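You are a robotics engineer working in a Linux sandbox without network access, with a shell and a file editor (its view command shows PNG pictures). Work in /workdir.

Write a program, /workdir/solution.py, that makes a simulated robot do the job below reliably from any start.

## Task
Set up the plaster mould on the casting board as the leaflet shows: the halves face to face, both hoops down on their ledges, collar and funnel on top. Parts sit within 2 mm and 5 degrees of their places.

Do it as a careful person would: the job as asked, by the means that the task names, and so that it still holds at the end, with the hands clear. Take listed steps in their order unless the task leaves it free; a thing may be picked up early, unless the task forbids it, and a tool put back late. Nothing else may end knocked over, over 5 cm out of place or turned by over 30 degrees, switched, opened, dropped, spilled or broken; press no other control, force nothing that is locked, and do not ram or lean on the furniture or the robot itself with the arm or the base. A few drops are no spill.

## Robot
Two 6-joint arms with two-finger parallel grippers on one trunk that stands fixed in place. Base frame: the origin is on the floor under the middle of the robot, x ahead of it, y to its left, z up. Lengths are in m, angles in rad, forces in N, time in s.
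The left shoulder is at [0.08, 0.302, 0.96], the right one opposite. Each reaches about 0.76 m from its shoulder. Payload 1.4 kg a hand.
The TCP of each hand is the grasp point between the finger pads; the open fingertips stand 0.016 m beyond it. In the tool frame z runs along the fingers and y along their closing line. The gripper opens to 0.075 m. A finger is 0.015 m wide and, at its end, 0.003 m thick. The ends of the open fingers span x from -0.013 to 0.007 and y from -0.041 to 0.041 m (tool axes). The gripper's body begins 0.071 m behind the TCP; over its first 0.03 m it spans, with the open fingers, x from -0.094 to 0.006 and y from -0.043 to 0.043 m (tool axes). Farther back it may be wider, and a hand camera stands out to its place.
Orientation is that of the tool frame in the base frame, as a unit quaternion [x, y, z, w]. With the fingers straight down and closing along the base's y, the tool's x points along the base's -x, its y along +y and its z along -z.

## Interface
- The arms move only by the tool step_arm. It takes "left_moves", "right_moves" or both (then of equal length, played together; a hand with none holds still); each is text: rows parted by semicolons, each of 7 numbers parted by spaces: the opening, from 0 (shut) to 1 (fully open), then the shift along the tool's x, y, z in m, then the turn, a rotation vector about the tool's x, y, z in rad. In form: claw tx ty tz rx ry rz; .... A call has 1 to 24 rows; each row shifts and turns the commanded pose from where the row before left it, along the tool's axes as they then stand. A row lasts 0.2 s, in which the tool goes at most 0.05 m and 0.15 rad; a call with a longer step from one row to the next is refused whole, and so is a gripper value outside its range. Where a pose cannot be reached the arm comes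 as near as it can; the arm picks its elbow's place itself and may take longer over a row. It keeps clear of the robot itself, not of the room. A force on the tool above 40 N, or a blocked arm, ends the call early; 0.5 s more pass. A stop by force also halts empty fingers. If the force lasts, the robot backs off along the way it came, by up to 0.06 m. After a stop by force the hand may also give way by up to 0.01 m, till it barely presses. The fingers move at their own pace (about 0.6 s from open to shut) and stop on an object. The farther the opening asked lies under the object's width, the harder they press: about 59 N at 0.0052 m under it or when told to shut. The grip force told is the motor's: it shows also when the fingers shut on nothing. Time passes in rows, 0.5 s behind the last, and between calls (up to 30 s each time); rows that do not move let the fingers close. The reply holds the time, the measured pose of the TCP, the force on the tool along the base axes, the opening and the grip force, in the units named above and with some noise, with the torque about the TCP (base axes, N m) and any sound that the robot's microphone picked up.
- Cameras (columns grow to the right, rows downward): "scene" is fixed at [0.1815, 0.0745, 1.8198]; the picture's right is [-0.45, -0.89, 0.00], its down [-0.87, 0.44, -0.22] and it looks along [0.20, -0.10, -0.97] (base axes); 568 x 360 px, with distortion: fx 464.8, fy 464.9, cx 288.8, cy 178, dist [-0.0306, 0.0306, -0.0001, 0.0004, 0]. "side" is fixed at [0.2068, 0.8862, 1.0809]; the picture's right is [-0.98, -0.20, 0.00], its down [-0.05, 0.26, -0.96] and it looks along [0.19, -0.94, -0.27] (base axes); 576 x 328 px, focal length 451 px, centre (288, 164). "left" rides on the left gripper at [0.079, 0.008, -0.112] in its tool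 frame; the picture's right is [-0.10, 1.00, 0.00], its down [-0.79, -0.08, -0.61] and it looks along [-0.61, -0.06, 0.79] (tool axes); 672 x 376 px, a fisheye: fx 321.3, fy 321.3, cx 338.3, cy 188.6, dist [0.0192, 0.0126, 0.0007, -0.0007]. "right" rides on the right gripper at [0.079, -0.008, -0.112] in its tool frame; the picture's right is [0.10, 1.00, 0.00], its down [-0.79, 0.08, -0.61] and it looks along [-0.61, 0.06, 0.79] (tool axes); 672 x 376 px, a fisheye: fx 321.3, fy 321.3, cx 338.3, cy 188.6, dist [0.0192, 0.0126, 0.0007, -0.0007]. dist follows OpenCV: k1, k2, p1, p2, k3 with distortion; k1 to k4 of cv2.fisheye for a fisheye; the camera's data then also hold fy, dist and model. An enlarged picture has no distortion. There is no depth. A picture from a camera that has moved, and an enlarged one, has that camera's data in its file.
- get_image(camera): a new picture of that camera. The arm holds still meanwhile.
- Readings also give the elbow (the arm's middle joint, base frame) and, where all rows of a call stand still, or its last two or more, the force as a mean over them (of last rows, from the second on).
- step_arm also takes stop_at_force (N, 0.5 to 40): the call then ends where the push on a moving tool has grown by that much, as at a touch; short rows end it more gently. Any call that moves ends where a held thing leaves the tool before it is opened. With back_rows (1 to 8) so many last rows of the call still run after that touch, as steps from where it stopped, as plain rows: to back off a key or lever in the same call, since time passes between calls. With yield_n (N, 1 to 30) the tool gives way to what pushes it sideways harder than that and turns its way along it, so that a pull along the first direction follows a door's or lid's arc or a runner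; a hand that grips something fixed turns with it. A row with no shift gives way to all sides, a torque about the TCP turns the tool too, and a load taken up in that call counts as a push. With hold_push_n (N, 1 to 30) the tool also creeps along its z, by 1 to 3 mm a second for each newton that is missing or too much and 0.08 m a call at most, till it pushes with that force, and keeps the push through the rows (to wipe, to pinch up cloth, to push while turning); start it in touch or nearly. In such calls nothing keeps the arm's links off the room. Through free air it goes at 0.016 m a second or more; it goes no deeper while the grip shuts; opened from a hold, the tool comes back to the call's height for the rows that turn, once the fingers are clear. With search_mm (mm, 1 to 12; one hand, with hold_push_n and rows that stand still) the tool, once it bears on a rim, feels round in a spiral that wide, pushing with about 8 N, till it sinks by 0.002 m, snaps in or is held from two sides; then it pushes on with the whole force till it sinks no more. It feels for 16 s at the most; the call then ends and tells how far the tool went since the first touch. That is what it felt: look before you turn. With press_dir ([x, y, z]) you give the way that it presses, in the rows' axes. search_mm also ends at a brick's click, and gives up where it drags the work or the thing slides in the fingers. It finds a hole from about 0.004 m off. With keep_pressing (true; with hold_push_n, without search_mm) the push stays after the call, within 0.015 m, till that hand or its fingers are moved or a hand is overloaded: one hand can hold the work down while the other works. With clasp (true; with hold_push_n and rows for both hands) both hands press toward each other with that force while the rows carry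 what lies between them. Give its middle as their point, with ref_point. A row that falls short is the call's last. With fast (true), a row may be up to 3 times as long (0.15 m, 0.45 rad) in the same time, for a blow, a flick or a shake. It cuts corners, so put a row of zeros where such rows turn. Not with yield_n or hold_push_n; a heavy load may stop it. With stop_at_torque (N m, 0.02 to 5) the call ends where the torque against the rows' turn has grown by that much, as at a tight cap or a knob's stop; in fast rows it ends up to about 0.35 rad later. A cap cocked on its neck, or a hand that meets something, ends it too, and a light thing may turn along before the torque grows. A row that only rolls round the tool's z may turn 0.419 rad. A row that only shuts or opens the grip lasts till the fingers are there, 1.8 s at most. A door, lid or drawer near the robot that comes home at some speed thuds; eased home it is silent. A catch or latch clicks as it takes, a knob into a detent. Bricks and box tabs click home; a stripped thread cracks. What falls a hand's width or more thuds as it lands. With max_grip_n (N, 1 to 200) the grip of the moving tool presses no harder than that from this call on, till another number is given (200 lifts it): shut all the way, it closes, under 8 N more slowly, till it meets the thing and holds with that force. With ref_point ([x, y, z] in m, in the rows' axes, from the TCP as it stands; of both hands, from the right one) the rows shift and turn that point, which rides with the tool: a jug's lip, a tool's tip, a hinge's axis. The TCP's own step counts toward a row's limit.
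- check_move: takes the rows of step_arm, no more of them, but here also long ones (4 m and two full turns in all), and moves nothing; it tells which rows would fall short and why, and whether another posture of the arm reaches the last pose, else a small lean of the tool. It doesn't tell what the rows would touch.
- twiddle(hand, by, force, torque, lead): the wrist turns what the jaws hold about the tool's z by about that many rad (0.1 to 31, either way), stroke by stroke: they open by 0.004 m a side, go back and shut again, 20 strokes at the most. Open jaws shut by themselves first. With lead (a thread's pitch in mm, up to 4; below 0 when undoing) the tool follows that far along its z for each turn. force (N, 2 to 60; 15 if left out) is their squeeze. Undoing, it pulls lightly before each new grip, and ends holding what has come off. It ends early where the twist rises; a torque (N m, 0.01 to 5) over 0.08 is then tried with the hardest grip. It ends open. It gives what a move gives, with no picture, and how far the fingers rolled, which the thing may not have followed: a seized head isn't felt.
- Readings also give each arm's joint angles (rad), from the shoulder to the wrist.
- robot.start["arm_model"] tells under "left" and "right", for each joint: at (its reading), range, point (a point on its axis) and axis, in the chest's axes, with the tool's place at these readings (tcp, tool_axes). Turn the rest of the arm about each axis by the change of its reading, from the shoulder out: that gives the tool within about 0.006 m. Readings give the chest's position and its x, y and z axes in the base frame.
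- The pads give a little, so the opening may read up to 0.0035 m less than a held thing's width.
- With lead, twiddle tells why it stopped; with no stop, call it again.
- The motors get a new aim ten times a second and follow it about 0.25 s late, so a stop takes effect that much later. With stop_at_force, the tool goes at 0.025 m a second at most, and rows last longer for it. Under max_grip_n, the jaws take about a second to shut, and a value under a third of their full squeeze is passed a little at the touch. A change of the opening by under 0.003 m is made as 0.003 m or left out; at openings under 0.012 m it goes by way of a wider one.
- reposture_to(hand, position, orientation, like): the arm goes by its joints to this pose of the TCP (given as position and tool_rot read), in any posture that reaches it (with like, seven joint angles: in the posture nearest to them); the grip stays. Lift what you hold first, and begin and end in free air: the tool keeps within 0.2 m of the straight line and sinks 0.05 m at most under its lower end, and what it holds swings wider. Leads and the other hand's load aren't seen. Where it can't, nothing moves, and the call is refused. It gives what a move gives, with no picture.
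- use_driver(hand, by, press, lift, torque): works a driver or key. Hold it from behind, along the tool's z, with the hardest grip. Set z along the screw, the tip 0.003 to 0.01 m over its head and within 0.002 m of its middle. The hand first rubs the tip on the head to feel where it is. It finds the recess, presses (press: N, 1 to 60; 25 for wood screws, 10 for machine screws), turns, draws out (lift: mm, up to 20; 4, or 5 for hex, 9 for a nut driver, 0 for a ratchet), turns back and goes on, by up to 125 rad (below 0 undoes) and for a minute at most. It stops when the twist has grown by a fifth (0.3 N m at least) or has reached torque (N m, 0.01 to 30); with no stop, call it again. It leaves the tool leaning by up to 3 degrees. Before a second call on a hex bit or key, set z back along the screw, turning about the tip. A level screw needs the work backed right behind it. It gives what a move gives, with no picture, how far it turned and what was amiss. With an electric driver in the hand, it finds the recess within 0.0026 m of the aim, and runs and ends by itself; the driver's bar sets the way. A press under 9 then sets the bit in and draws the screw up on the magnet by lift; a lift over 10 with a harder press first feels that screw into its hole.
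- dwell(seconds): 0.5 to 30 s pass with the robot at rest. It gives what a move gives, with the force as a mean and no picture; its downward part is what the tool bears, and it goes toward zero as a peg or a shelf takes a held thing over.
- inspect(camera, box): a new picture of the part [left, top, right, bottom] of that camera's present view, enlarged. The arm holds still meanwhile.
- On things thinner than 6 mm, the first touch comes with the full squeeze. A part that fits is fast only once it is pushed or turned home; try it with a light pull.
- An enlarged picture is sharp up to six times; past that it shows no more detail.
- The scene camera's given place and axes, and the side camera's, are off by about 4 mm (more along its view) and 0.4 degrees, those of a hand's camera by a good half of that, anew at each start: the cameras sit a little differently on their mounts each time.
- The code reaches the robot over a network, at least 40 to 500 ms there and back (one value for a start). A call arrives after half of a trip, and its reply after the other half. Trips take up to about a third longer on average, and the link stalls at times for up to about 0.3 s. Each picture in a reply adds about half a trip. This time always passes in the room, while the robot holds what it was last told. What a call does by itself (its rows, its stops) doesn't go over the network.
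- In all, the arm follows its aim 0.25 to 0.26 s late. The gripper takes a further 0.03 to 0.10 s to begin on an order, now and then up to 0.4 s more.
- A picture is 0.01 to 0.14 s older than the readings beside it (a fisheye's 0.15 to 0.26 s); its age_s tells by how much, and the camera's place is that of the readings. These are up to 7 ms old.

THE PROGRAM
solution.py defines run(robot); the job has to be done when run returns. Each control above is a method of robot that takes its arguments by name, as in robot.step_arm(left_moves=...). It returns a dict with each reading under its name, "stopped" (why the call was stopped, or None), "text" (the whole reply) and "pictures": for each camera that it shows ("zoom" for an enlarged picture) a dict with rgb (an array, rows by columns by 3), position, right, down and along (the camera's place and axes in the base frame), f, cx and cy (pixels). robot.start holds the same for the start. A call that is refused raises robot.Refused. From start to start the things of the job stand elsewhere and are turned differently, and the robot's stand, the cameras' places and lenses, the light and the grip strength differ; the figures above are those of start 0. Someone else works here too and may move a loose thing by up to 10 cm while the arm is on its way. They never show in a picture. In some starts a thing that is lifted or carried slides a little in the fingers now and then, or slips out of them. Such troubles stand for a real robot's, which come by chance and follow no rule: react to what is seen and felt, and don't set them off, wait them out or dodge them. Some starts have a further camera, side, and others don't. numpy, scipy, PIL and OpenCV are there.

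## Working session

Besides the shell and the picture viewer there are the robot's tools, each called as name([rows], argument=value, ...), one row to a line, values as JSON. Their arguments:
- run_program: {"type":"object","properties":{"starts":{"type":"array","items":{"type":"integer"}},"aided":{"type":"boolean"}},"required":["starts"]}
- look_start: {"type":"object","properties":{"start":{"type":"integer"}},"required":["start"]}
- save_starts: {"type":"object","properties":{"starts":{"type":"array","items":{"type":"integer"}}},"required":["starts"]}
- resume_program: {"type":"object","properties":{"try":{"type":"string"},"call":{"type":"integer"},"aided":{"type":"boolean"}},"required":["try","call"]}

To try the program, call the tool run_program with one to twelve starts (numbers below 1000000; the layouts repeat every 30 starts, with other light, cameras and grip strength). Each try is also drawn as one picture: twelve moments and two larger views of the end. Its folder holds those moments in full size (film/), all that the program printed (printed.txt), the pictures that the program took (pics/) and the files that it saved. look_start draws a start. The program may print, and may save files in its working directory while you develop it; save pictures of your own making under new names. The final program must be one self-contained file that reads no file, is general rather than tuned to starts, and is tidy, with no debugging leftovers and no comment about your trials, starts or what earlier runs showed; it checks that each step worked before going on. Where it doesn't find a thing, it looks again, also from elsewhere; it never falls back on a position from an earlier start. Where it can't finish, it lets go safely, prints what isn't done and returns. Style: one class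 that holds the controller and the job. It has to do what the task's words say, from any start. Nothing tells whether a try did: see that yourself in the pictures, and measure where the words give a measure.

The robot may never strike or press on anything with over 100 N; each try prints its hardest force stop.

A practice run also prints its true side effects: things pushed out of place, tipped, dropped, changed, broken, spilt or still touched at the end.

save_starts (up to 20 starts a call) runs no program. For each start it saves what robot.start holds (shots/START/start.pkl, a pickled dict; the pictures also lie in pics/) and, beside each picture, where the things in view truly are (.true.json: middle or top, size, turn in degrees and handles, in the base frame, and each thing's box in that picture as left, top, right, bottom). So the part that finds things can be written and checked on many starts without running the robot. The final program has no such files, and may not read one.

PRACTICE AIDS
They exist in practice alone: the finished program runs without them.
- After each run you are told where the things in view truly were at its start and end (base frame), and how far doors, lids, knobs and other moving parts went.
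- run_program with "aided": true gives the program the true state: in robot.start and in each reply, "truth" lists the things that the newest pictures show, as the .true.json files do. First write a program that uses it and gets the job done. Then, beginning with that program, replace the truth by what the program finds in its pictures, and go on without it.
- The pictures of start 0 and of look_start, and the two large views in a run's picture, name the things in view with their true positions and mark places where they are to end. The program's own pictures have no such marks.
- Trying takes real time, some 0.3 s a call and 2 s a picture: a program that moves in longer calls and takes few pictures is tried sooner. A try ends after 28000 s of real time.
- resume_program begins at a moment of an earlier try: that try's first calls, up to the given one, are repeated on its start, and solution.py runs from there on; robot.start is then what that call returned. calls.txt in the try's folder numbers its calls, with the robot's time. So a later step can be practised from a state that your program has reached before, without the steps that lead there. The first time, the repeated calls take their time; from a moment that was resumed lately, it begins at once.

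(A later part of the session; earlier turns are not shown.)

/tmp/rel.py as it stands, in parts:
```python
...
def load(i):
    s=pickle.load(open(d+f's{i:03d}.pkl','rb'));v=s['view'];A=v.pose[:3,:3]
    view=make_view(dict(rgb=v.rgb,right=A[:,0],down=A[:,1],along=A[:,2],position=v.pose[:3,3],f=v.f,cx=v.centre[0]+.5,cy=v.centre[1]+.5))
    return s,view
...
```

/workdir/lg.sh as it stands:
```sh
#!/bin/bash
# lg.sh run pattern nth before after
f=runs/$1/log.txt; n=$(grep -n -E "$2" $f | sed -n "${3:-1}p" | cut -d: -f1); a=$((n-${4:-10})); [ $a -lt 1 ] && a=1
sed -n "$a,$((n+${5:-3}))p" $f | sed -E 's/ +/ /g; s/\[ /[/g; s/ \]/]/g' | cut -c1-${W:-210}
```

```bash
cd /workdir && W=215 ./lg.sh 030_start73 "SEATED foot" 1 0 130 | grep -v "^\[ *[0-9.]*\] settle" | head -120
```

```text
[71.2] SEATED foot
[71.2] PLAN half left cost 8.7 lean 30 width 42 grip [-3.05 -20. 72.93] spot None 0.5s
[81.7] look#20 1.3s tool [0.28 0.82 -0.97 0.29 -0.02 0.1] doubt 2.0 half:172/0.84 half:213/0.04
[81.7] likeliest half merit -187 guess [0]
[81.7] adopt half [0.528, -0.024] -64 tilt 0 rest [0. 0. 1.]
[81.7] TROUBLE the half isn't where it was 
[81.7] ^^^ widths [0.0637, 0.0749] tool [[0.515, -0.053, 0.883], [0.241, -0.517, 1.071]]
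[86.9] PLAN half left cost 4.0 lean 30 width 46 grip [-12. 0. 72.93] spot None 1.6s
[92.0] look#21 1.4s tool [0.07 0.16 -0.33 0.08 0.03 0.06] doubt 1.7 half:154/0.97 half:215/0.32 funnel:18/0.57
[92.0] likeliest half merit 321 guess [2]
[92.0] TROUBLE the half faces another way than it seemed 
[92.0] ^^^ widths [0.0677, 0.0749] tool [[0.522, -0.012, 0.875], [0.241, -0.518, 1.071]]
[96.3] PLAN half left cost 5.5 lean 36 width 46 grip [6.7 -0. 72.47] spot None 1.4s
[104.4] look#22 1.8s tool [-0.37 0.96 -0.55 0.13 0.07 -0.02] doubt 1.0 board:134/0.86 foot:137/0.95 half:195/0.95 half:342/0.98 red:55/0.93
[107.6] look#23 1.4s tool [0.06 -0.18 0.15 -0. -0.02 -0.05] doubt 0.9 board:124/0.85 foot:153/0.93 half:150/0.95 half:418/0.97 red:29/0.88
[112.4] lower 24->0 (1.1 -0.9 1.9) (0.5 -0.8 0.8) (1.1 -1.5 5.1) (1.2 -1.6 -0.2) [-0.28 -0.32 -0.11] j3 0.94
[113.5] look#24 1.7s tool [0.31 -0.05 -0.16 -0.03 -0.02 0.] doubt 0.9 board:95/0.88 foot:142/0.94 half:231/0.94 half:389/0.96 funnel:19/0.45
[120.6] look#25 1.6s tool [-0.38 0.04 -0.93 0.03 0.16 -0.06] doubt 0.9 board:125/0.81 foot:155/0.95 half:197/0.96 half*:333/0.95 red:39/0.92 slid [-0.33 0.6 -0.61 -0.24 -0.08 0.42]
[120.6] picked width 45.7 force 31.6 in-hand off [1.84 0.6 0.33 -0.24 0.01 0.42]
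[120.6] PLACE half 0
[131.1] look#26 1.7s tool [-1.29 0.41 -1.04 0.18 0.22 0.11] doubt 0.6 board:166/0.98 foot:62/0.50 half:34/0.90 half*:309/0.92 collar:48/0.84 funnel:58/0.62 slid [0.16 0.02 -0.04 -0.09 0.05 0.01]
[138.9] lower 40->10 (-0.5 -0.5 -3.5) (-0.8 0.4 -0.5) (0.2 0.3 0.8) (-0.8 -0.4 -2.3) (-0.0 -0.0 1.1) [-0.05 -0.1 -0.17] j3 0.92
[140.0] look#27 2.7s tool [0.02 -0.64 0.73 0.02 -0.06 0.02] doubt 0.4 board:266/0.95 foot:64/0.87 half:33/0.91 half*:286/0.90 collar:55/0.88 funnel:62/0.76 slid [-0.04 0. 0.02 -0.03 -0.07 -0.]
[142.7] lower 10->2 (0.2 0.6 0.5) (0.2 0.1 1.7) [0.17 -0.01 -0.1] j3 0.95
[143.7] look#28 1.6s tool [0.2 0.1 0.26 -0. -0.07 0.03] doubt 0.4 board:284/0.95 foot:61/0.86 half:33/0.88 half*:282/0.93 collar:56/0.90 funnel:72/0.90 slid [-0.03 -0. -0.05 -0.01 -0.02 -0.01]
[147.7] released at [-0.09 0.09 0.11 -0.07 0.19 0.32]
[148.7] look#29 1.4s tool [0.03 -0.05 0.98 -0.04 -0.06 0.] doubt 0.7 board:182/0.97 half:100/0.93 half:325/0.94 collar:43/0.89 funnel:63/0.80
[148.7] likeliest half merit 293 guess [0]
[148.7] seat check 325/0.94 [-0.06 -0.11 0. 0. 0. 0.41]
[148.7] SEATED half
[148.7] PLAN half right cost 22.2 lean 36 width 42 grip [-3.05 -20.7 72.47] spot (array([0.5, 0.]), -105) 2.1s
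[164.8] look#30 1.9s tool [-11.22 -4.83 2.12 -1.75 2.41 0.78] doubt 1.6 board:25/0.89 half:361/0.93
[167.6] look#31 1.3s tool [0.91 -0.46 0.31 -0.03 0.05 -0.12] doubt 1.2 half:329/0.95
[170.5] look#32 1.0s tool [0.19 -0.34 -0.35 -0.06 0.04 -0.07] doubt 1.2 half:341/0.93
[175.6] lower 24->0 (0.9 0.8 2.0) (-1.1 -0.3 -1.4) (1.0 -0.3 1.9) (1.2 1.1 3.1) [0.11 -0.28 0.04] j3 1.04
[176.7] look#33 1.3s tool [0.57 0.2 -0.05 -0.01 0.01 -0.04] doubt 1.1 half:309/0.91
[184.9] look#34 1.6s tool [0.01 0.08 0.2 0.01 -0.01 0.05] doubt 1.6 half*:282/0.92 slid [-0.07 -0.15 -0.41 0.07 -0.19 -0.22]
[184.9] picked width 41.8 force 32.0 in-hand off [1.68 -0.15 0.06 0.07 -0.13 -0.22]
[184.9] SET DOWN half [0.5, 0.0] -105
[189.2] look#35 1.6s tool [-0.59 -0.84 -1.85 -0.23 0.25 -0.06] doubt 1.1 board:102/0.91 foot:66/0.89 half*:293/0.94 funnel:36/0.67 slid [0.03 -0.03 -0.06 0.03 0.11 -0.01]
[194.4] lower 30->4 (-0.6 -1.6 0.0) (0.6 -0.3 1.7) (0.2 -0.6 -1.4) (0.0 -0.8 -2.1) [-0.19 -0.12 -0.04] j3 1.32
[195.8] lower 4->-2 (-1.2 -0.6 -2.8) [0.04 0.28 -0.01] j3 1.33
[200.7] look#36 1.6s tool [0.9 -0.06 0.12 0.06 -0.26 -0.18] doubt 0.9 board:97/0.90 foot:67/0.89 half:295/0.98
[200.7] PLAN half left cost 3.5 lean -12 width 46 grip [0.34 0. 76.83] spot None 0.4s
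[216.7] look#37 1.6s tool [-0.56 0.58 0.06 0.11 0.09 -0.01] doubt 0.9 board:104/0.92 foot:49/0.93 half:318/0.98 collar:31/0.91 funnel:115/0.59
[219.6] look#38 1.8s tool [-0.16 -0. -0.13 0.04 0. -0.03] doubt 0.8 board:47/0.94 half:359/0.98 funnel:116/0.58
[226.8] lower 24->0 (0.9 -0.8 4.4) (-0.4 0.2 -0.9) (0.8 -0.4 0.7) (-0.5 0.3 -3.1) [0.02 0.1 0.02] j3 0.97
[228.0] look#39 1.3s tool [0.24 0.37 0.17 0.03 -0.03 0.03] doubt 0.8 board:45/0.94 half:349/0.99 funnel:87/0.42
[237.2] look#40 1.3s tool [-0.17 0.1 -0.01 0.03 0.01 -0.04] doubt 0.9 board:40/0.86 foot:16/0.84 half*:304/0.99 collar:42/0.87 funnel:116/0.74 slid [-0.82 -0.49 0.01 0.39 -0.08 -0.22]
[237.2] picked width 45.7 force 30.8 in-hand off [-0.38 -0.49 1.67 0.39 0.03 -0.22]
[237.2] PLACE half 0
[241.0] look#41 1.5s tool [-1.01 0.64 -1.29 0.07 0.25 0.16] doubt 0.7 board:117/0.87 half*:299/0.98 half:94/0.95 red:23/0.88 collar:141/0.95 slid [0.11 -0.12 -0.05 0.09 0.06 0.04]
[252.8] lower 40->10 (0.9 1.1 -0.8) (14.7 -3.1 0.9) (18.0 -3.3 -3.7) (11.8 -1.8 -1.5) (13.0 -1.0 -5.2) [-0.12 -2.02 0.21] j3 0.81
[253.8] look#42 1.8s tool [-0.04 -0.29 1.37 -0.08 -0.09 -0.09] doubt 0.6 board:130/0.95 foot:77/0.96 half*:287/0.97 half:78/0.96 collar:142/0.94 slid [-0.11 -0.02 -0.11 0.01 -0.11 0.]
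[253.8] TROUBLE the half couldn't be lined up 
[253.8] ^^^ widths [0.0457, 0.0637] tool [[0.554, 0.131, 0.886], [0.239, -0.512, 1.064]]
[257.8] look#43 1.8s tool [0.53 0.03 -0.27 -0.02 -0.06 0.05] doubt 0.7 board:139/0.70 foot:39/0.90 half*:301/0.97 blue:47/0.49 red:72/0.96 collar:141/0.96 slid [0.15 -0.05 -0.45 0.05 -0.05 0.01]
[257.8] PLACE half 0
[261.6] CREPT [1.55 -0.37 2.37 -0.07 -0.5 -0.01] j3 0.61
[261.6] look#44 1.9s tool [1.02 -0.23 1.43 -0.02 -0.33 0.02] doubt 0.7 board:104/0.89 half*:305/0.98 half:37/0.82 red:42/0.93 collar:114/0.96 slid [-0.09 -0.02 0.35 0.01 0.05 0.01]
[273.6] lower 40->10 (-8.8 2.0 -6.2) (17.2 -4.0 -0.6) (18.9 -4.1 -2.0) (15.9 -2.4 6.2) (13.2 -1.2 -0.2) [-0.42 -2.45 0.09] j3 0.80
[274.7] look#45 1.5s tool [-0.61 -0.07 -0.59 0.04 0.14 -0.08] doubt 0.5 board:143/0.96 foot:89/0.96 half*:284/0.96 half:49/0.90 blue:17/0.60 collar:142/0.95 slid [-0.02 0. -0.04 -0. -0.04 0.01]
[274.7] TROUBLE the half couldn't be lined up 
[274.7] ^^^ widths [0.0457, 0.0637] tool [[0.554, 0.131, 0.878], [0.239, -0.512, 1.064]]
[278.6] look#46 1.8s tool [1.01 0.07 0.19 -0.01 -0.22 0.03] doubt 0.7 board:135/0.68 foot:37/0.76 half*:301/0.97 red:76/0.96 collar:141/0.96 slid [0.04 -0.02 -0.06 0.02 0.01 0.02]
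[278.6] PLACE half 0
[282.5] CREPT [1.24 -0.68 1.85 -0.09 -0.43 -0.06] j3 0.61
[282.5] look#47 1.8s tool [0.85 -0.51 1.4 -0.07 -0.29 -0.02] doubt 0.7 board:105/0.87 half*:305/0.98 half:48/0.13 red:41/0.88 collar:115/0.96 slid [-0.1 -0.01 0.3 0. 0.04 0.]
[287.4] lower 40->10 (-12.2 1.9 -14.0) [0.53 3.02 0.17] j3 0.61
[288.5] look#48 1.6s tool [0.21 0.01 0.37 0.01 -0.11 -0.] doubt 0.7 board:105/0.88 foot:15/0.08 half*:303/0.97 half:51/0.33 red:89/0.93 collar:120/0.95 slid [-0.07 -0.01 0.12 0.01 0. 0.01]
[288.5] TROUBLE the half couldn't be lined up 
[288.5] ^^^ widths [0.0457, 0.0637] tool [[0.573, 0.117, 0.917], [0.239, -0.512, 1.065]]
[291.8] look#49 1.7s tool [-0.99 -0.08 -1.3 -0.02 0.37 0.06] doubt 0.8 board:140/0.67 foot:55/0.11 half*:304/0.97 half:26/0.05 blue:37/0.92 red:110/0.96 collar:66/0.93 slid [0.06 -0. -0.2 0.01 -0.02 0.]
[291.8] SET DOWN half [0.45, 0.1] -90
[297.0] TROUBLE the left arm stopped short: None 
[297.0] ^^^ widths [0.0457, 0.0637] tool [[0.408, 0.109, 0.872], [0.239, -0.512, 1.065]]
[300.7] look#50 1.3s tool [1.02 -0.27 0.47 -0.02 -0.22 -0.06] doubt 0.9 board:107/0.91 foot:71/0.95 half*:309/0.98 half:93/0.86 red:22/0.87 collar:21/0.88 funnel:27/0.50 slid [-0.12 -0.01 0.18 0.01 -0.01 0.01]
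[300.7] SET DOWN half [0.45, 0.1] -90
[304.5] look#51 1.7s tool [-0.52 0.47 -0.48 0.05 0.14 -0.01] doubt 0.7 board:98/0.89 foot:86/0.91 half*:308/0.99 half:39/0.79 collar:38/0.93 funnel:48/0.33 slid [0. -0. -0.01 -0. -0. 0.]
[309.7] lower 30->4 (3.9 0.7 2.4) (0.1 0.9 0.1) (1.7 0.1 1.1) (2.1 0.2 1.0) [0.06 -0.51 0.18] j3 1.72
[311.8] lower 4->-2 (-1.3 0.8 -2.3) [0.23 0.33 0.06] j3 1.74
[316.7] look#52 1.0s tool [0.21 0.17 0.1 0.05 -0.09 -0.08] doubt 0.6 board:162/0.98 foot:69/0.91 half:317/0.98 half:35/0.76 collar:74/0.96 funnel:54/0.56
[316.7] PLAN half left cost 4.7 lean 30 width 46 grip [-7. 0. 72.93] spot None 0.1s
[327.6] look#53 1.7s tool [0.87 -0.1 -0.18 -0.01 -0.18 -0.08] doubt 0.6 board:122/0.94 foot:68/0.91 half:221/0.94 funnel:54/0.63
[331.5] look#54 1.2s tool [-0.09 0.05 0.36 -0.01 -0.03 -0.01] doubt 0.5 board:142/0.95 foot:85/0.90 half:247/0.94 collar:57/0.95 funnel:27/0.57
[336.5] lower 24->0 (-1.0 0.7 -0.3) (0.1 0.3 0.3) (-0.4 -0.2 -0.4) (0.6 0.1 0.6) [0.05 -0.35 0.] j3 1.74
[337.5] look#55 1.0s tool [-0.27 -0.04 -0.05 0.02 0.04 -0.01] doubt 0.5 board:126/0.95 foot:85/0.94 half:251/0.95 collar:85/0.92 funnel:17/0.64
[343.6] look#56 1.5s tool [0.08 0.38 -0.25 0.05 0.01 0.03] doubt 0.6 board:138/0.94 foot:89/0.93 half*:205/0.95 collar:52/0.95 funnel:15/0.67 slid [-0.21 0.27 -0.08 -0.2 -0.14 0.16]
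[343.6] picked width 45.7 force 31.0 in-hand off [-0.15 0.27 -1.28 -0.2 0.02 0.16]
[343.6] PLACE half 0
[350.0] CREPT [1.18 -0.11 2.13 -0.1 -0.35 0.02] j3 0.59
[350.0] look#57 2.2s tool [-3.61 -1.96 -1.27 0.84 0.66 0.07] doubt 0.9 board:88/0.27 half*:162/0.90 half:55/0.66 funnel:59/0.54 slid [0.08 0.01 -0.06 -0.01 0.07 -0.01]
[359.4] lower 40->10 (-1.7 -0.4 -1.5) (-0.2 -0.4 -0.2) (0.0 0.5 -0.9) (-0.6 0.1 1.8) (-1.9 1.0 -4.3) [0.15 0.42 0.04] j3 0.80
[360.5] look#58 1.6s tool [2.21 0.56 1.21 -0.19 -0.59 -0.13] doubt 0.5 board:99/0.95 half*:99/0.94 half:220/0.94 collar:16/0.53 funnel:68/0.86 slid [0.03 -0. -0.03 -0.03 -0.04 -0.04]
[363.9] look#59 1.3s tool [-0.01 0.05 -0.12 -0.04 -0. 0.01] doubt 0.5 board:105/0.96 half*:71/0.91 half:226/0.95 collar:41/0.70 funnel:59/0.84 slid [0.09 -0. -0.09 0. 0.04 0.]
[366.6] lower 10->2 (-2.1 0.7 -1.6) (-3.0 1.0 -4.9) [0.19 0.65 0.08] j3 0.84
[367.6] look#60 1.6s tool [0.23 -0.08 0.58 -0.03 -0.11 -0.01] doubt 0.5 board:106/0.96 half*:68/0.91 half:217/0.94 collar:36/0.69 funnel:59/0.85 slid [0.08 0. -0.07 -0. 0.05 -0.]
[372.1] look#61 1.7s tool [0.17 0.14 0.4 -0.02 -0.04 0.03] doubt 0.5 board:110/0.97 half*:62/0.90 half:240/0.94 collar:44/0.74 funnel:60/0.85 slid [0.06 0. -0.06 -0. 0.05 -0.]
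[379.1] released at [-0.01 0.46 0.32 -0.17 -0.15 -0.09]
[380.2] look#62 1.7s tool [-1.15 0.4 -0.6 0.07 0.28 0.] doubt 0.5 board:124/0.96 half:99/0.94 half:137/0.94 funnel:62/0.80
[380.2] likeliest half merit 93 guess [0]
[380.2] seat check 99/0.94 [0.16 0.89 0. 0. 0. -0.06]
[380.2] SEATED half
[380.2] PLAN blue left cost 2.3 lean -6 width 59 grip [-0.84 0. 20.96] spot None 0.3s
[386.3] look#63 1.5s tool [0.43 -0.14 0.32 -0.12 -0.12 0.1] doubt 0.8 board:59/0.94 blue:532/0.95 red:313/0.99 collar:38/0.92
[389.2] look#64 1.1s tool [-0.11 -0.77 -0.01 -0.03 0.03 -0.11] doubt 0.7 board:28/0.90 blue:529/0.97 red:230/0.99
[394.2] lower 24->0 (2.4 0.7 2.5) (-1.9 -0.6 -0.8) (-0.6 0.2 -0.4) (1.7 0.3 0.0) [0.1 -0.25 0.08] j3 1.69
```

View /workdir/runs/030_start73/film.png

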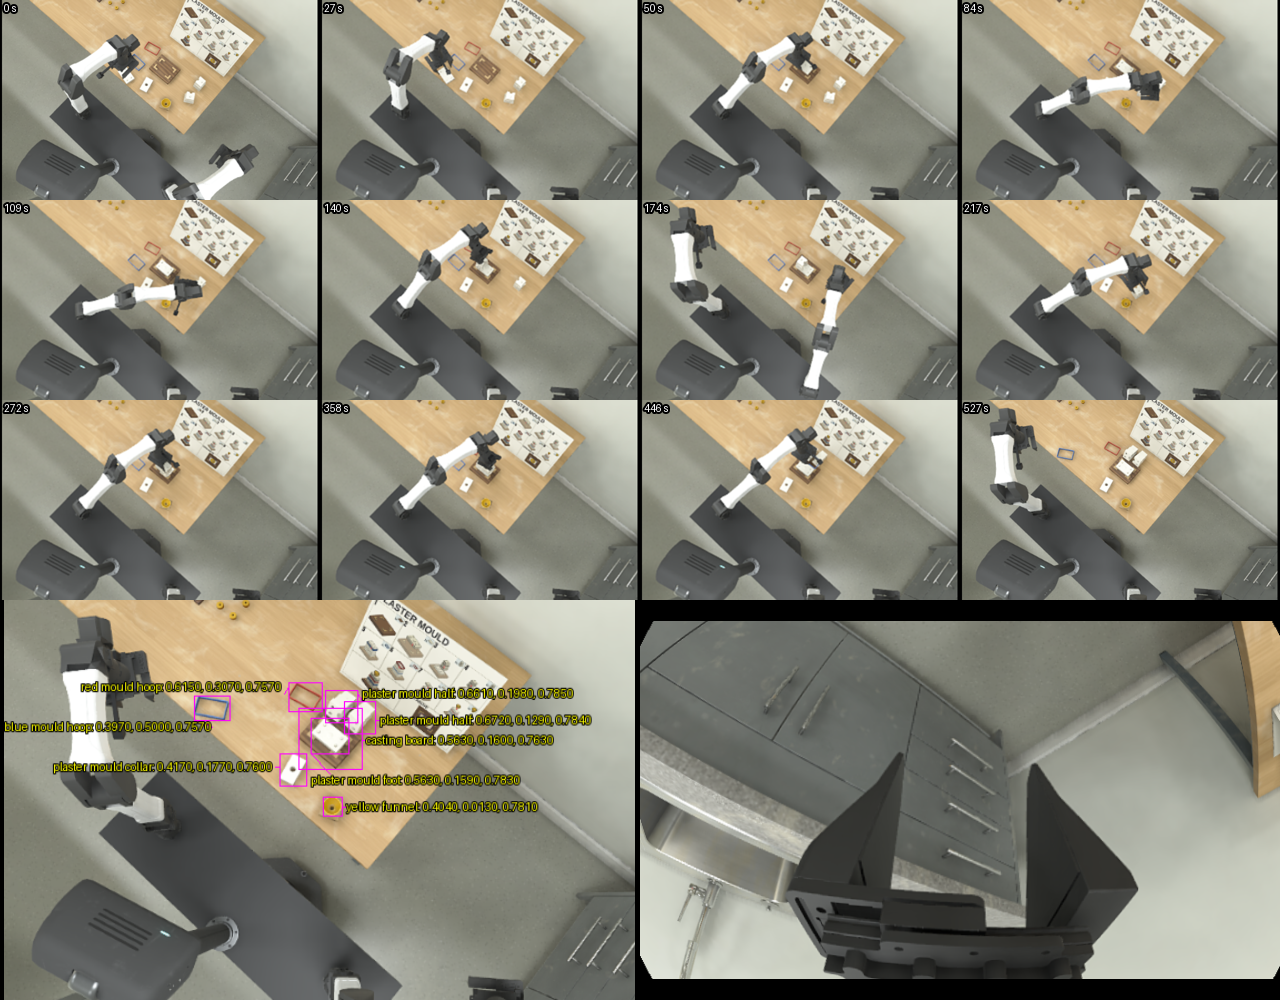

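```bash
cd /workdir && W=215 ./lg.sh 030_start73 "PLACE blue" 1 1 26; W=200 ./lg.sh 030_start78 "TROUBLE the board" 1 6 40 | grep -v settle; W=200 ./lg.sh 030_start75 "TROUBLE" 1 6 3
```

```text
[402.2] picked width 58.3 force 29.9 in-hand off [0.08 -0.06 0.89 -0.03 0.2 0.02]
[402.2] PLACE blue 0
[416.1] look#67 1.2s tool [-0.19 -0.1 -1.08 0.04 0.09 0.04] doubt 0.5 board:187/0.89 foot:38/0.93 half:189/0.95 half:72/0.95 blue*:476/0.96 red:143/0.93 collar:94/0.95 slid [-0.04 0. 0.01 0.06 -0.01 0.]
[419.0] settle 15.0 -> 27.5 in 2 [-26.58 3.79 -10.24 0.95 6.24 -0.05]
[428.7] lower 78->38 (-3.5 1.4 -3.1) (12.1 -2.2 1.2) (13.5 -1.4 -2.7) (12.7 -1.4 -8.4) (12.7 -1.5 -13.3) [-0.05 -1.7 -0.03] j3 0.82
[429.7] look#68 1.7s tool [0.04 0.02 2.57 -0.05 -0.19 0.01] doubt 0.5 board:158/0.84 foot:49/0.92 half:213/0.95 half:103/0.86 blue*:413/0.93 red:71/0.78 collar:130/0.40 slid [-0.02 -0.01 -0.01 0.03 -0.13 -0.]
[434.5] settle 15.7 -> 9.6 in 3 [-4.83 1.68 -19.88 0.64 2.38 0.25]
[435.6] look#69 1.7s tool [-0.02 1.43 0.63 0.17 -0.04 0.02] doubt 0.5 board:137/0.74 foot:35/0.84 half:89/0.67 half:88/0.33 blue*:350/0.93 red:128/0.83 collar:86/0.57 slid [-0.04 0.01 -0.19 0.03 -0.49 0.01]
[438.7] TROUBLE the left arm stopped short: None 
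[438.7] ^^^ widths [0.0583, 0.0637] tool [[0.602, 0.153, 0.873], [0.237, -0.511, 1.065]]
[446.1] CREPT [-15.71 3.25 -48.44 1.36 6.86 0.03] j3 0.52
[446.1] look#70 3.6s tool [-15.58 3.96 -48.45 1.41 6.86 0.09] doubt 1.2 board:345/0.14 foot:39/0.47 half:131/0.00 half:94/0.10 blue*:438/0.93 red:72/0.03 collar:17/0.03 slid [-0.74 -0.01 -0.14 0.07 -3.28 0.02]
[446.1] PLACE blue 0
[451.4] CREPT [-1.52 0.3 -1.75 0.06 0.38 -0.05] j3 0.70
[451.4] look#71 2.0s tool [-3.51 -0.23 -2.97 0.01 0.89 -0.05] doubt 0.4 board:309/0.82 foot:28/0.90 half:100/0.03 half:68/0.00 blue*:247/0.83 collar:115/0.96 slid [0.04 -0.01 0.09 0.03 0.07 0.01]
[451.4] TROUBLE the half isn't where it was 
[451.4] ^^^ widths [0.0583, 0.0637] tool [[0.559, 0.156, 0.857], [0.237, -0.511, 1.065]]
[456.6] look#72 1.7s tool [0.75 0.27 -0.01 0.01 -0.16 0.06] doubt 0.4 board:282/0.79 foot:83/0.94 half:85/0.46 blue*:379/0.89 red:42/0.93 collar:142/0.95 slid [-0.09 -0.01 0.05 0.04 -0.19 0.02]
[464.0] adopt funnel [0.404, 0.01] 13 tilt 0 rest [0. 0. 1.]
[464.0] adopt board [0.564, 0.156] 90 tilt 0 rest [0. 0. 1.]
[464.0] adopt red [0.617, 0.303] 100 tilt 0 rest [0. 0. 1.]
[464.0] adopt collar [0.418, 0.174] 13 tilt 0 rest [0. 0. 1.]
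[473.8] look#77 1.1s tool [-0.13 0.04 -0.23 -0.02 0.02 -0.01] doubt 5.9 blue*:379/0.89
[477.9] look#78 1.2s tool [0.56 0.41 1.58 0.15 -0.25 -0.04] doubt 3.4 board:37/0.92 blue*:379/0.89 funnel:33/0.89
[482.0] look#79 1.0s tool [-0.24 -1.11 -0.16 -0.23 0.02 -0.11] doubt 3.3 board:20/0.78 blue*:379/0.89 collar:37/0.90 funnel:42/0.91
[489.4] SURVEY 79 easel (array([0.76, 0.07]), -89) clutter [[0.69, 0.16]]
[489.4] board 0.564 0.155 90; holder 0.404 0.010 13; foot 0.564 0.155 90; half LOST; half 0.565 0.179 91; blue 0.254 0.511 -129; red 0.617 0.303 100; collar 0.418 0.175 13; funnel 0.403 0.010 13
[489.4] SET DOWN blue [0.4, 0.5] 120
[86.0] look#23 1.5s tool [-0.11 -0.18 0.05 -0.01 0.04 0.02] doubt 2.2 board:78/0.64 foot:305/0.91 blue:148/0.95 red:18/0.80 collar:17/0.60
[93.0] look#24 2.3s tool [0.01 -0.02 0.2 -0. 0. -0.02] doubt 2.2 board:83/0.70 foot*:247/0.89 half:29/0.91 red:124/0.86 slid [-0.53 0.08 -0.15 0.14 -0.46 -0.23]
[93.0] picked width 57.8 force 31.7 in-hand off [-1.71 0.08 -2.07 0.14 -0.43 -0.23]
[93.0] PLACE foot 0
[99.2] look#25 2.4s tool [-2.49 0.99 -2.31 0.29 0.33 -0.19] doubt 1.9 board:258/0.24 foot*:263/0.93 half:46/0.91 half:81/0.94 collar:70/0.90 slid [0.3 -0.05 0. -0.07 0.18 0.04]
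[99.2] TROUBLE the board isn't where it was 
[99.2] ^^^ widths [0.0578, 0.0751] tool [[0.588, 0.15, 0.814], [0.207, -0.509, 1.072]]
[104.0] look#26 1.7s tool [-0.11 0.33 -0.18 0.08 -0.05 0.01] doubt 1.8 foot*:270/0.94 half:46/0.91 half:118/0.95 collar:92/0.97 slid [2.5 -0.01 4.08 -0.07 -0.36 0.01]
[112.3] adopt half [0.459, 0.095] -179 tilt 0 rest [0. 0. 1.]
[112.3] adopt funnel [0.409, 0.003] -4 tilt 0 rest [0. 0. 1.]
[112.3] adopt board [0.597, 0.142] 110 tilt 0 rest [0. 0. 1.]
[112.3] adopt half [0.558, -0.002] -18 tilt 0 rest [0. 0. 1.]
[112.3] adopt red [0.416, 0.241] 99 tilt 0 rest [0. 0. 1.]
[112.3] adopt collar [0.469, -0.125] 132 tilt 0 rest [0. 0. 1.]
[112.3] adopt blue [0.574, 0.333] 87 tilt 0 rest [0. 0. 1.]
[112.3] SURVEY 33 easel (array([0.71, 0.2]), -88) clutter []
[112.3] board 0.597 0.142 110; holder 0.409 0.003 -4; foot 0.198 0.512 -129; half 0.558 -0.002 -18; half 0.459 0.095 -179; blue 0.574 0.333 87; red 0.416 0.241 99; collar 0.469 -0.125 132; funnel 0.40
[112.3] SET DOWN foot [0.4, 0.5] 120
[130.6] likeliest foot merit 233 guess [1]
[130.6] look#34 3.5s tool [-0.86 -0.89 -0.76 -0.12 0.13 0.01] doubt 3.5 board:107/0.73 foot*:277/0.91 half:32/0.88 half:18/0.80 blue:52/0.82 slid [1.11 -0.07 5.08 -0.11 -1.67 0.1]
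[137.3] lower 30->4 (-1.1 -0.9 2.3) (-1.9 -1.5 -1.5) (0.4 -0.3 1.5) (-0.5 -0.7 -0.2) [-0.07 0.01 -0.01] j3 1.55
[138.6] lower 4->-2 (-0.9 -1.1 -3.3) [-0.12 0.05 0.] j3 1.55
[144.1] look#35 1.5s tool [1.04 -0.19 -0.05 -0.02 -0.15 -0.15] doubt 2.4 board:134/0.78 foot:253/0.93 half:48/0.92 half:58/0.95 blue:123/0.97 red:91/0.94
[144.1] PLAN foot left cost 5.2 lean 36 width 58 grip [24.7 -0. 20.47] spot None 0.2s
[147.5] look#36 1.7s tool [-0.22 0.38 -0.7 0.05 0.06 0.02] doubt 2.2 board:117/0.76 foot:307/0.95 half:54/0.93 half:53/0.92 blue:111/0.97 red:61/0.88
[151.1] look#37 1.3s tool [-0.26 -0.36 -0.2 -0.07 0.04 -0.] doubt 2.2 board:99/0.68 foot:313/0.91 half:31/0.88 half:29/0.86 blue:96/0.93 red:31/0.91
[157.2] lower 24->0 (-0.8 0.1 1.0) (-0.4 0.5 -0.6) (-0.4 -0.2 -0.9) (1.5 0.9 1.9) [0.44 -0.35 -0.05] j3 1.52
[158.4] look#38 1.6s tool [0.05 -0.13 -0.19 -0.01 -0.01 0.03] doubt 2.2 board:65/0.76 foot:292/0.90 half:18/0.86 blue:91/0.97 red:22/0.83
[168.9] look#39 1.9s tool [0.16 0.06 0.17 0.01 -0.03 0.01] doubt 2.2 board:105/0.69 foot*:255/0.92 half:34/0.86 half:20/0.83 blue:32/0.76 slid [-0.25 -0.09 0.36 0.11 -0.31 -0.06]
[168.9] picked width 57.8 force 31.4 in-hand off [-0.22 -0.09 -0.15 0.11 0.03 -0.06]
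[168.9] PLACE foot 0
[175.7] likeliest foot merit 158 guess [0]
[175.7] look#40 3.0s tool [0.2 0.55 -0.1 0.06 -0.03 0.03] doubt 1.7 board:308/0.14 foot*:204/0.87 half:48/0.89 half:119/0.93 collar:69/0.92 slid [2.3 0.1 0.98 -0.11 3.91 -0.04]
[175.7] TROUBLE the board isn't where it was 
[175.7] ^^^ widths [0.0578, 0.0751] tool [[0.584, 0.173, 0.827], [0.208, -0.509, 1.072]]
[181.4] look#41 1.8s tool [-1.6 -0.25 -1.48 0.08 0.29 -0.06] doubt 1.7 foot*:210/0.90 half:96/0.91 half:71/0.86 collar:91/0.97 slid [-0.08 0.05 -0.39 0. 0.27 -0.03]
[189.5] adopt half [0.459, 0.095] -179 tilt 0 rest [0. 0. 1.]
[189.5] adopt funnel [0.409, 0.003] -2 tilt 0 rest [0. 0. 1.]
[189.5] adopt board [0.597, 0.142] 110 tilt 0 rest [0. 0. 1.]
[189.5] adopt half [0.558, -0.002] -18 tilt 0 rest [0. 0. 1.]
[189.5] adopt red [0.416, 0.241] 99 tilt 0 rest [0. 0. 1.]
[189.5] adopt collar [0.469, -0.125] 132 tilt 0 rest [0. 0. 1.]
[37.1] look#12 1.2s tool [0.08 0.18 -0.37 0.02 0.02 0.02] doubt 2.0 board:21/0.62 foot:315/0.92 half:55/0.84
[39.3] settle 1.7 -> 0.8 in 2 [-0.65 0.18 -0.51 0.12 0.42 0.04]
[44.9] look#13 1.9s tool [0.43 -0.24 0.37 -0.06 -0.09 -0.01] doubt 2.0 board:44/0.53 foot*:275/0.92 half:47/0.94 blue:28/0.90 collar:23/0.87 slid [-0.01 -0.17 -0.24 0.31 -0.09 -0.17]
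[44.9] picked width 57.7 force 32.8 in-hand off [0.44 -0.17 0.46 0.31 -0.07 -0.17]
[44.9] PLACE foot 1
[56.0] look#14 1.5s tool [-5.9 -3.58 0.46 -0.84 -0.56 -0.16] doubt 0.5 board:372/0.97 foot*:271/0.94 blue:243/0.96 collar:40/0.93 slid [0.05 0.04 -0.19 -0.01 -0.14 -0.02]
[56.0] TROUBLE the left arm can't reach that far 
[56.0] ^^^ widths [0.0577, 0.075] tool [[0.45, -0.069, 0.82], [0.222, -0.505, 1.071]]
[60.1] look#15 1.8s tool [-0.03 -0.21 0.4 -0.04 -0.03 -0.] doubt 0.5 board:250/0.96 foot*:247/0.91 blue:262/0.97 collar:35/0.92 slid [-0.32 0.02 -0.05 -0.03 -0.38 -0.02]
[60.1] SET DOWN foot [0.4, 0.125] 60
```

```bash
cd /workdir && python3 - <<'EOF'
import pickle,numpy as np
np.set_printoptions(suppress=True,linewidth=220,precision=3)
L=pickle.load(open('runs/030_start73/lags.pkl','rb'))
for l in L:
    if 237<l['t']<264 or 402<l['t']<452:
        print(f"{l['t']:6.1f} n={len(l['path']):3d} free={int(l['free'])} minj3={l['path'][:,2].min():.3f} goal",l['path'][-1][1:4],"now",l['now'][1:4],"aim",l['aim'][1:4],"read",l['read'][1:4], "drag",l['drag'][1:3])
EOF
grep -n ">>" runs/030_start73/log.txt | cut -c1-260 | head -30
```

```text
 239.9 n=  7 free=1 minj3=0.599 goal [1.042 0.599 1.473] now [1.032 0.64  1.427] aim [1.036 0.602 1.375] read [1.023 0.641 1.342] drag [0.966 0.93 ]
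 242.3 n=  1 free=1 minj3=0.573 goal [1.054 0.573 1.488] now [1.05  0.581 1.409] aim [1.048 0.567 1.373] read [1.037 0.585 1.318] drag [1.017 0.973]
 243.6 n=  3 free=1 minj3=0.573 goal [1.054 0.573 1.488] now [1.071 0.539 1.395] aim [1.057 0.55  1.368] read [1.058 0.543 1.304] drag [1.04  1.011]
 246.4 n=  9 free=1 minj3=0.551 goal [1.032 0.64  1.446] now [1.032 0.636 1.451] aim [0.991 0.647 1.366] read [1.017 0.642 1.361] drag [0.958 0.968]
 247.8 n=  3 free=1 minj3=0.656 goal [1.017 0.692 1.411] now [1.02  0.689 1.462] aim [0.978 0.7   1.333] read [1.005 0.695 1.371] drag [0.959 0.985]
 249.4 n=  4 free=1 minj3=0.701 goal [1.008 0.734 1.38 ] now [1.006 0.72  1.453] aim [0.966 0.738 1.311] read [0.992 0.726 1.363] drag [0.973 0.999]
 251.2 n=  5 free=1 minj3=0.730 goal [1.001 0.769 1.352] now [0.996 0.774 1.39 ] aim [0.959 0.781 1.268] read [0.981 0.78  1.3  ] drag [0.967 1.043]
 252.8 n=  4 free=1 minj3=0.780 goal [0.998 0.799 1.326] now [0.986 0.802 1.371] aim [0.987 0.81  1.245] read [0.971 0.808 1.281] drag [0.938 1.02 ]
 256.7 n=  8 free=1 minj3=0.688 goal [0.908 0.709 1.476] now [0.925 0.713 1.473] aim [0.877 0.721 1.393] read [0.913 0.719 1.382] drag [1.012 1.006]
 259.5 n=  3 free=1 minj3=0.579 goal [1.053 0.579 1.484] now [1.048 0.609 1.42 ] aim [1.049 0.582 1.379] read [1.037 0.614 1.33 ] drag [1.097 0.986]
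 263.1 n=  2 free=1 minj3=0.567 goal [1.058 0.567 1.491] now [1.057 0.573 1.421] aim [1.054 0.562 1.382] read [1.043 0.579 1.331] drag [1.12 1.03]
 415.0 n= 51 free=1 minj3=0.606 goal [1.025 0.606 1.505] now [1.028 0.616 1.437] aim [1.026 0.618 1.395] read [1.009 0.632 1.346] drag [1.127 0.973]
 417.6 n=  2 free=1 minj3=0.594 goal [1.031 0.594 1.512] now [1.033 0.596 1.432] aim [1.029 0.601 1.397] read [1.012 0.611 1.34 ] drag [1.122 1.017]
 419.0 n=  3 free=1 minj3=0.594 goal [1.031 0.594 1.512] now [1.034 0.559 1.434] aim [0.99  0.586 1.399] read [1.013 0.575 1.343] drag [1.114 1.024]
 421.8 n=  9 free=1 minj3=0.569 goal [1.019 0.644 1.474] now [1.012 0.647 1.459] aim [0.973 0.67  1.387] read [0.989 0.664 1.369] drag [1.141 0.981]
 423.1 n=  3 free=1 minj3=0.661 goal [1.01  0.688 1.44 ] now [1.002 0.706 1.474] aim [0.964 0.72  1.353] read [0.979 0.723 1.384] drag [1.106 0.968]
 424.7 n=  4 free=1 minj3=0.711 goal [1.004 0.726 1.408] now [0.984 0.754 1.442] aim [0.992 0.762 1.32 ] read [0.961 0.771 1.35 ] drag [1.065 0.924]
 426.5 n=  5 free=1 minj3=0.755 goal [1.    0.76  1.377] now [0.978 0.768 1.427] aim [0.989 0.788 1.295] read [0.955 0.785 1.336] drag [1.151 0.88 ]
 428.7 n=  6 free=1 minj3=0.772 goal [0.998 0.791 1.349] now [0.965 0.8   1.403] aim [0.983 0.819 1.268] read [0.942 0.817 1.311] drag [1.237 0.839]
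 431.8 n=  4 free=1 minj3=0.806 goal [0.996 0.82  1.322] now [0.954 0.814 1.324] aim [0.986 0.842 1.216] read [0.939 0.832 1.228] drag [1.322 0.796]
 433.1 n=  3 free=1 minj3=0.818 goal [0.996 0.82  1.322] now [0.954 0.82  1.317] aim [0.987 0.845 1.214] read [0.938 0.838 1.222] drag [1.408 0.823]
 434.5 n=  3 free=1 minj3=0.820 goal [0.996 0.82  1.322] now [0.961 0.81  1.324] aim [0.991 0.825 1.24 ] read [0.945 0.827 1.23 ] drag [1.493 0.821]
 437.4 n=  3 free=1 minj3=0.816 goal [0.995 0.824 1.317] now [0.963 0.817 1.318] aim [0.994 0.846 1.211] read [0.949 0.836 1.222] drag [1.579 0.777]
 441.3 n=  8 free=1 minj3=0.540 goal [1.022 0.54  1.403] now [1.119 0.424 1.332] aim [1.012 0.503 1.289] read [1.099 0.441 1.236] drag [1.664 0.811]
 449.3 n=  6 free=1 minj3=0.512 goal [1.005 0.663 1.464] now [1.097 0.673 1.434] aim [0.991 0.691 1.37 ] read [1.076 0.691 1.342] drag [1.75  0.766]
```

```bash
cd /workdir && cat > /tmp/lag.py <<'EOF'
import pickle,numpy as np,glob
np.set_printoptions(suppress=True,linewidth=220,precision=3)
R=[]
for f in sorted(glob.glob('runs/0[123]*/lags.pkl')):
    try: L=pickle.load(open(f,'rb'))
    except Exception: continue
    for l in L:
        if l['free']: R.append((f[5:16],l['t'],l['hand'],l['path'][-1],l['now'],l['read'],len(l['path']),l['held']))
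G=np.array([r[3] for r in R]);N=np.array([r[4] for r in R]);D=np.array([r[5] for r in R]);E=G-N
print(len(R))
GR=G-(N-D)
print("rows: wanted elbow (read); cols: wanted wrist (read); count / 90% |lack| mrad of any of joints 1..3")
eb=[0.4,0.55,0.6,0.65,0.7,0.8,1.0,1.5,3.2];wb=[-2,0.5,1.0,1.2,1.3,1.35,1.4,1.45,1.5,1.6]
print("      "+" ".join(f"{w:9.2f}" for w in wb[:-1]))
for a,b in zip(eb,eb[1:]):
    row=[]
    for c,d in zip(wb,wb[1:]):
        m=(GR[:,2]>=a)&(GR[:,2]<b)&(GR[:,3]>=c)&(GR[:,3]<d)
        row.append(f"{m.sum():5d}/{np.percentile(np.abs(E[m,1:4]).max(1),90)*1e3:3.0f}" if m.any() else " "*9)
    print(f"{a:5.2f} "+" ".join(row))
big=np.flatnonzero(np.abs(E).max(1)>0.04)
for i in big:
    if R[i][0]!='030_start73': print(R[i][0],f"{R[i][1]:.0f}",R[i][2],R[i][6],R[i][7],"want",GR[i],"lack",E[i])
EOF
python3 /tmp/lag.py | cut -c1-190 | head -70
```

```text
7104
rows: wanted elbow (read); cols: wanted wrist (read); count / 90% |lack| mrad of any of joints 1..3
          -2.00      0.50      1.00      1.20      1.30      1.35      1.40      1.45      1.50
 0.40              16/ 44    10/ 48     6/ 68     4/ 30     8/ 41     7/ 28                    
 0.55               3/ 21    21/ 52    10/ 33     3/101     9/ 93     5/ 76                    
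 0.60     3/ 37    19/ 37    27/ 33     6/ 13     4/ 15    12/ 32     7/ 79     2/ 34          
 0.65     4/ 27    33/ 28    31/ 28    10/ 21    10/ 51    20/ 32                              
 0.70    64/ 22   163/ 23   113/ 20    75/ 33    21/ 34    10/ 25     1/ 13     1/ 46          
 0.80    64/ 18   505/ 17   422/ 16   182/ 20    23/ 20     6/ 29               1/  4          
 1.00   114/ 22  1600/ 12   747/ 12    70/ 12    11/ 11    33/ 28   224/ 16    65/ 22    42/ 33
 1.50   779/ 12  1140/ 11    64/ 10   240/ 12    33/ 16     1/  9                              
016_start43 459 left 17 red want [0.151 0.984 0.658 1.399 1.439 1.763] lack [-0.001 -0.008  0.01   0.045 -0.003 -0.002]
016_start43 461 left 2 red want [0.153 0.992 0.638 1.405 1.436 1.768] lack [-0.001 -0.005  0.027  0.054 -0.002 -0.002]
016_start43 463 left 3 red want [0.147 0.991 0.638 1.405 1.436 1.766] lack [ 0.    -0.004  0.001  0.042 -0.     0.   ]
016_start43 466 left 3 red want [0.149 0.971 0.731 1.332 1.436 1.767] lack [ 0.     0.003 -0.009 -0.045  0.     0.   ]
016_start46 150 right 6 None want [0.67  1.037 0.555 1.396 1.745 0.677] lack [-0.    -0.04   0.075 -0.035 -0.    -0.   ]
016_start46 273 left 8 half want [0.593 0.983 0.537 1.299 1.678 0.474] lack [-0.001 -0.024  0.057 -0.085  0.021 -0.001]
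016_start46 275 left 3 half want [0.593 0.944 0.538 1.354 1.656 0.473] lack [-0.    -0.032  0.044 -0.05   0.025  0.003]
016_start48 81 left 2 foot want [ 0.16   1.218  0.591  1.049  1.024 -0.987] lack [-0.002 -0.022  0.052 -0.033 -0.01  -0.001]
016_start48 89 left 2 foot want [ 0.141  1.216  0.69   0.943  0.961 -0.993] lack [-0.002 -0.018  0.041 -0.028 -0.006  0.001]
016_start48 152 left 8 half want [ 0.102  1.037  0.541  1.228  0.918 -0.995] lack [-0.     0.028 -0.051  0.025 -0.006 -0.003]
016_start48 172 left 25 half want [ 0.103  1.042  0.644  1.153  0.918 -1.014] lack [-0.    -0.006  0.045 -0.02  -0.005 -0.002]
016_start48 174 left 2 half want [ 0.089  1.058  0.599  1.165  0.893 -1.022] lack [-0.    -0.031  0.054 -0.034 -0.006  0.003]
016_start48 541 left 7 half want [ 0.172  1.055  0.545  0.985  0.811 -0.79 ] lack [ 0.001  0.033 -0.045  0.019 -0.006  0.004]
016_start48 589 left 7 half want [ 0.169  1.057  0.545  0.978  0.804 -0.79 ] lack [ 0.001  0.029 -0.04   0.015 -0.008  0.004]
016_start48 632 left 35 half want [ 0.18   1.145  0.518  0.976  0.826 -0.839] lack [-0.     0.029 -0.043  0.01  -0.013 -0.003]
016_start48 634 left 5 half want [ 0.18   1.05   0.546  0.992  0.845 -0.805] lack [ 0.001 -0.032  0.068 -0.048 -0.013  0.004]
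016_start48 656 left 1 half want [ 0.194  1.     0.547  0.984  0.88  -0.781] lack [ 0.     0.016 -0.043  0.012 -0.008 -0.002]
016_start49 194 right 7 half want [0.761 0.886 0.974 1.1   1.719 0.772] lack [ 0.006  0.002  0.001  0.057 -0.049  0.011]
016_start49 196 right 3 half want [0.763 0.885 0.974 1.1   1.719 0.773] lack [ 0.006  0.002  0.001  0.057 -0.047  0.009]
016_start49 198 right 3 half want [0.765 0.884 0.975 1.1   1.719 0.773] lack [ 0.006  0.003 -0.002  0.058 -0.048  0.009]
016_start49 201 right 8 half want [0.76  0.903 0.701 1.299 1.767 0.763] lack [-0.009 -0.066  0.078 -0.145  0.074 -0.001]
016_start49 202 right 3 half want [0.746 0.94  0.724 1.296 1.717 0.757] lack [-0.013 -0.052  0.058 -0.087  0.08  -0.   ]
016_start49 207 right 12 half want [0.881 0.541 1.493 0.594 2.083 0.782] lack [-0.009  0.003  0.02  -0.081  0.062 -0.03 ]
016_start49 209 right 3 half want [0.875 0.543 1.493 0.594 2.084 0.782] lack [-0.004 -0.001  0.013 -0.054  0.035 -0.02 ]
016_start50 160 left 8 half want [ 0.454  0.647  1.154  1.188  1.328 -1.112] lack [ 0.002 -0.004 -0.003 -0.03  -0.062 -0.001]
016_start50 167 left 26 half want [-0.903 -0.018  1.454  1.407  1.574  0.044] lack [ 0.     0.04   0.058 -0.052 -0.046 -0.007]
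016_start50 175 left 25 half want [ 0.474  0.681  0.946  1.362  1.348 -1.096] lack [-0.    -0.017  0.041 -0.02  -0.047 -0.006]
016_start51 164 left 7 half want [ 0.346  0.701  1.502  0.407  0.801 -0.758] lack [ 0.014  0.006  0.008 -0.061 -0.033 -0.002]
016_start51 166 left 2 half want [ 0.347  0.702  1.502  0.407  0.801 -0.76 ] lack [ 0.014  0.005  0.006 -0.058 -0.031  0.001]
016_start51 178 left 29 half want [-0.903 -0.008  1.46   1.508  1.572  0.039] lack [ 0.013 -0.016 -0.06   0.057  0.04   0.03 ]
016_start51 188 left 28 half want [ 0.467  0.926  0.583  1.311  1.114 -0.792] lack [-0.002  0.025 -0.043  0.038  0.006  0.01 ]
016_start52 177 left 6 half want [ 0.51   1.227  0.716  0.257  1.062 -0.307] lack [ 0.    -0.013  0.019 -0.04  -0.001  0.001]
016_start52 252 left 29 None want [-0.896 -0.016  1.447  1.478  1.58   0.013] lack [ 0.026  0.028 -0.047  0.029  0.023  0.015]
020_start46 487 right 31 None want [-0.934  0.011  1.453  1.518  1.541 -0.044] lack [ 0.017  0.036 -0.062  0.027  0.021  0.004]
021_start48 90 left 2 foot want [ 0.158  1.228  0.573  1.06   1.026 -0.983] lack [-0.001 -0.023  0.062 -0.034 -0.011 -0.002]
021_start48 94 left 2 foot want [ 0.164  1.233  0.63   0.999  1.026 -0.983] lack [ 0.    -0.014  0.04  -0.019  0.002  0.001]
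021_start48 172 left 8 half want [ 0.14   1.079  0.545  1.056  0.842 -0.905] lack [ 0.    -0.03   0.035 -0.046 -0.019  0.006]
021_start48 266 left 6 None want [ 0.106  1.073  0.548  1.198  0.935 -1.001] lack [-0.    -0.041  0.063 -0.024  0.006  0.001]
021_start51 309 left 25 blue want [ 0.432  0.884  0.838  1.248  1.226 -0.89 ] lack [-0.002  0.011 -0.051  0.014 -0.005  0.002]
021_start52 228 left 15 None want [ 0.513  1.213  0.647  0.334  1.059 -0.306] lack [-0.002 -0.012  0.04  -0.012 -0.008  0.002]
021_start52 264 left 7 None want [ 0.608  0.774  1.496 -0.185  1.64   0.07 ] lack [ 0.     0.012 -0.013  0.041  0.001 -0.   ]
021_start52 320 left 18 None want [-0.113  0.375  2.175 -0.038  1.228 -0.406] lack [-0.    -0.002 -0.022  0.048  0.005 -0.013]
021_start52 381 left 10 None want [0.447 1.05  0.65  0.805 1.916 0.43 ] lack [ 0.001 -0.02   0.044 -0.029  0.    -0.   ]
021_start52 387 left 13 None want [0.178 1.189 0.741 0.599 2.162 0.658] lack [ 0.002  0.037 -0.07   0.035  0.003 -0.001]
021_start52 411 left 16 red want [0.455 0.972 0.835 0.593 1.958 0.393] lack [-0.    -0.021  0.046 -0.035  0.    -0.004]
021_start76 139 right 3 half want [0.682 0.996 0.631 1.363 1.749 0.675] lack [-0.     0.014 -0.053  0.019 -0.    -0.007]
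023_start60 154 left 29 None want [ 0.426  1.038  0.708  0.912  1.325 -0.441] lack [ 0.004 -0.025  0.048 -0.014  0.006  0.004]
023_start66 317 left 27 red want [ 0.505  0.894  0.805  1.28   1.281 -1.098] lack [-0.007  0.023 -0.045  0.027 -0.006 -0.005]
030_start78 74 left 24 None want [-0.453  1.136  0.732  1.454  0.957 -1.809] lack [-0.003  0.025 -0.046  0.032 -0.003 -0.003]
030_start78 98 left 16 foot want [ 0.175  1.218  0.606  1.028  1.049 -0.969] lack [-0.005  0.016 -0.043  0.016 -0.007  0.003]
030_start78 103 left 8 foot want [ 0.178  1.141  0.538  1.152  1.058 -0.96 ] lack [ 0.     0.04  -0.042  0.014 -0.     0.002]
030_start78 281 left 4 half want [ 0.14   1.067  0.699  0.941  0.855 -0.908] lack [ 0.     0.018 -0.043  0.029  0.    -0.006]
030_start78 367 left 8 None want [ 0.103  1.019  0.549  1.219  0.929 -0.948] lack [-0.     0.046 -0.023  0.005 -0.005  0.003]
030_start81 563 right 21 collar want [ 0.527  1.001  0.674  1.088  0.802 -1.02 ] lack [ 0.     0.029 -0.049  0.025 -0.011 -0.002]
030_start82 232 left 7 None want [ 0.714  0.836  1.367 -0.101  1.961  0.274] lack [ 0.     0.007 -0.006  0.04  -0.002  0.   ]
030_start82 289 left 19 None want [-0.124  0.391  2.233 -0.211  1.178 -0.379] lack [-0.009 -0.01  -0.017  0.049  0.001 -0.014]
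```

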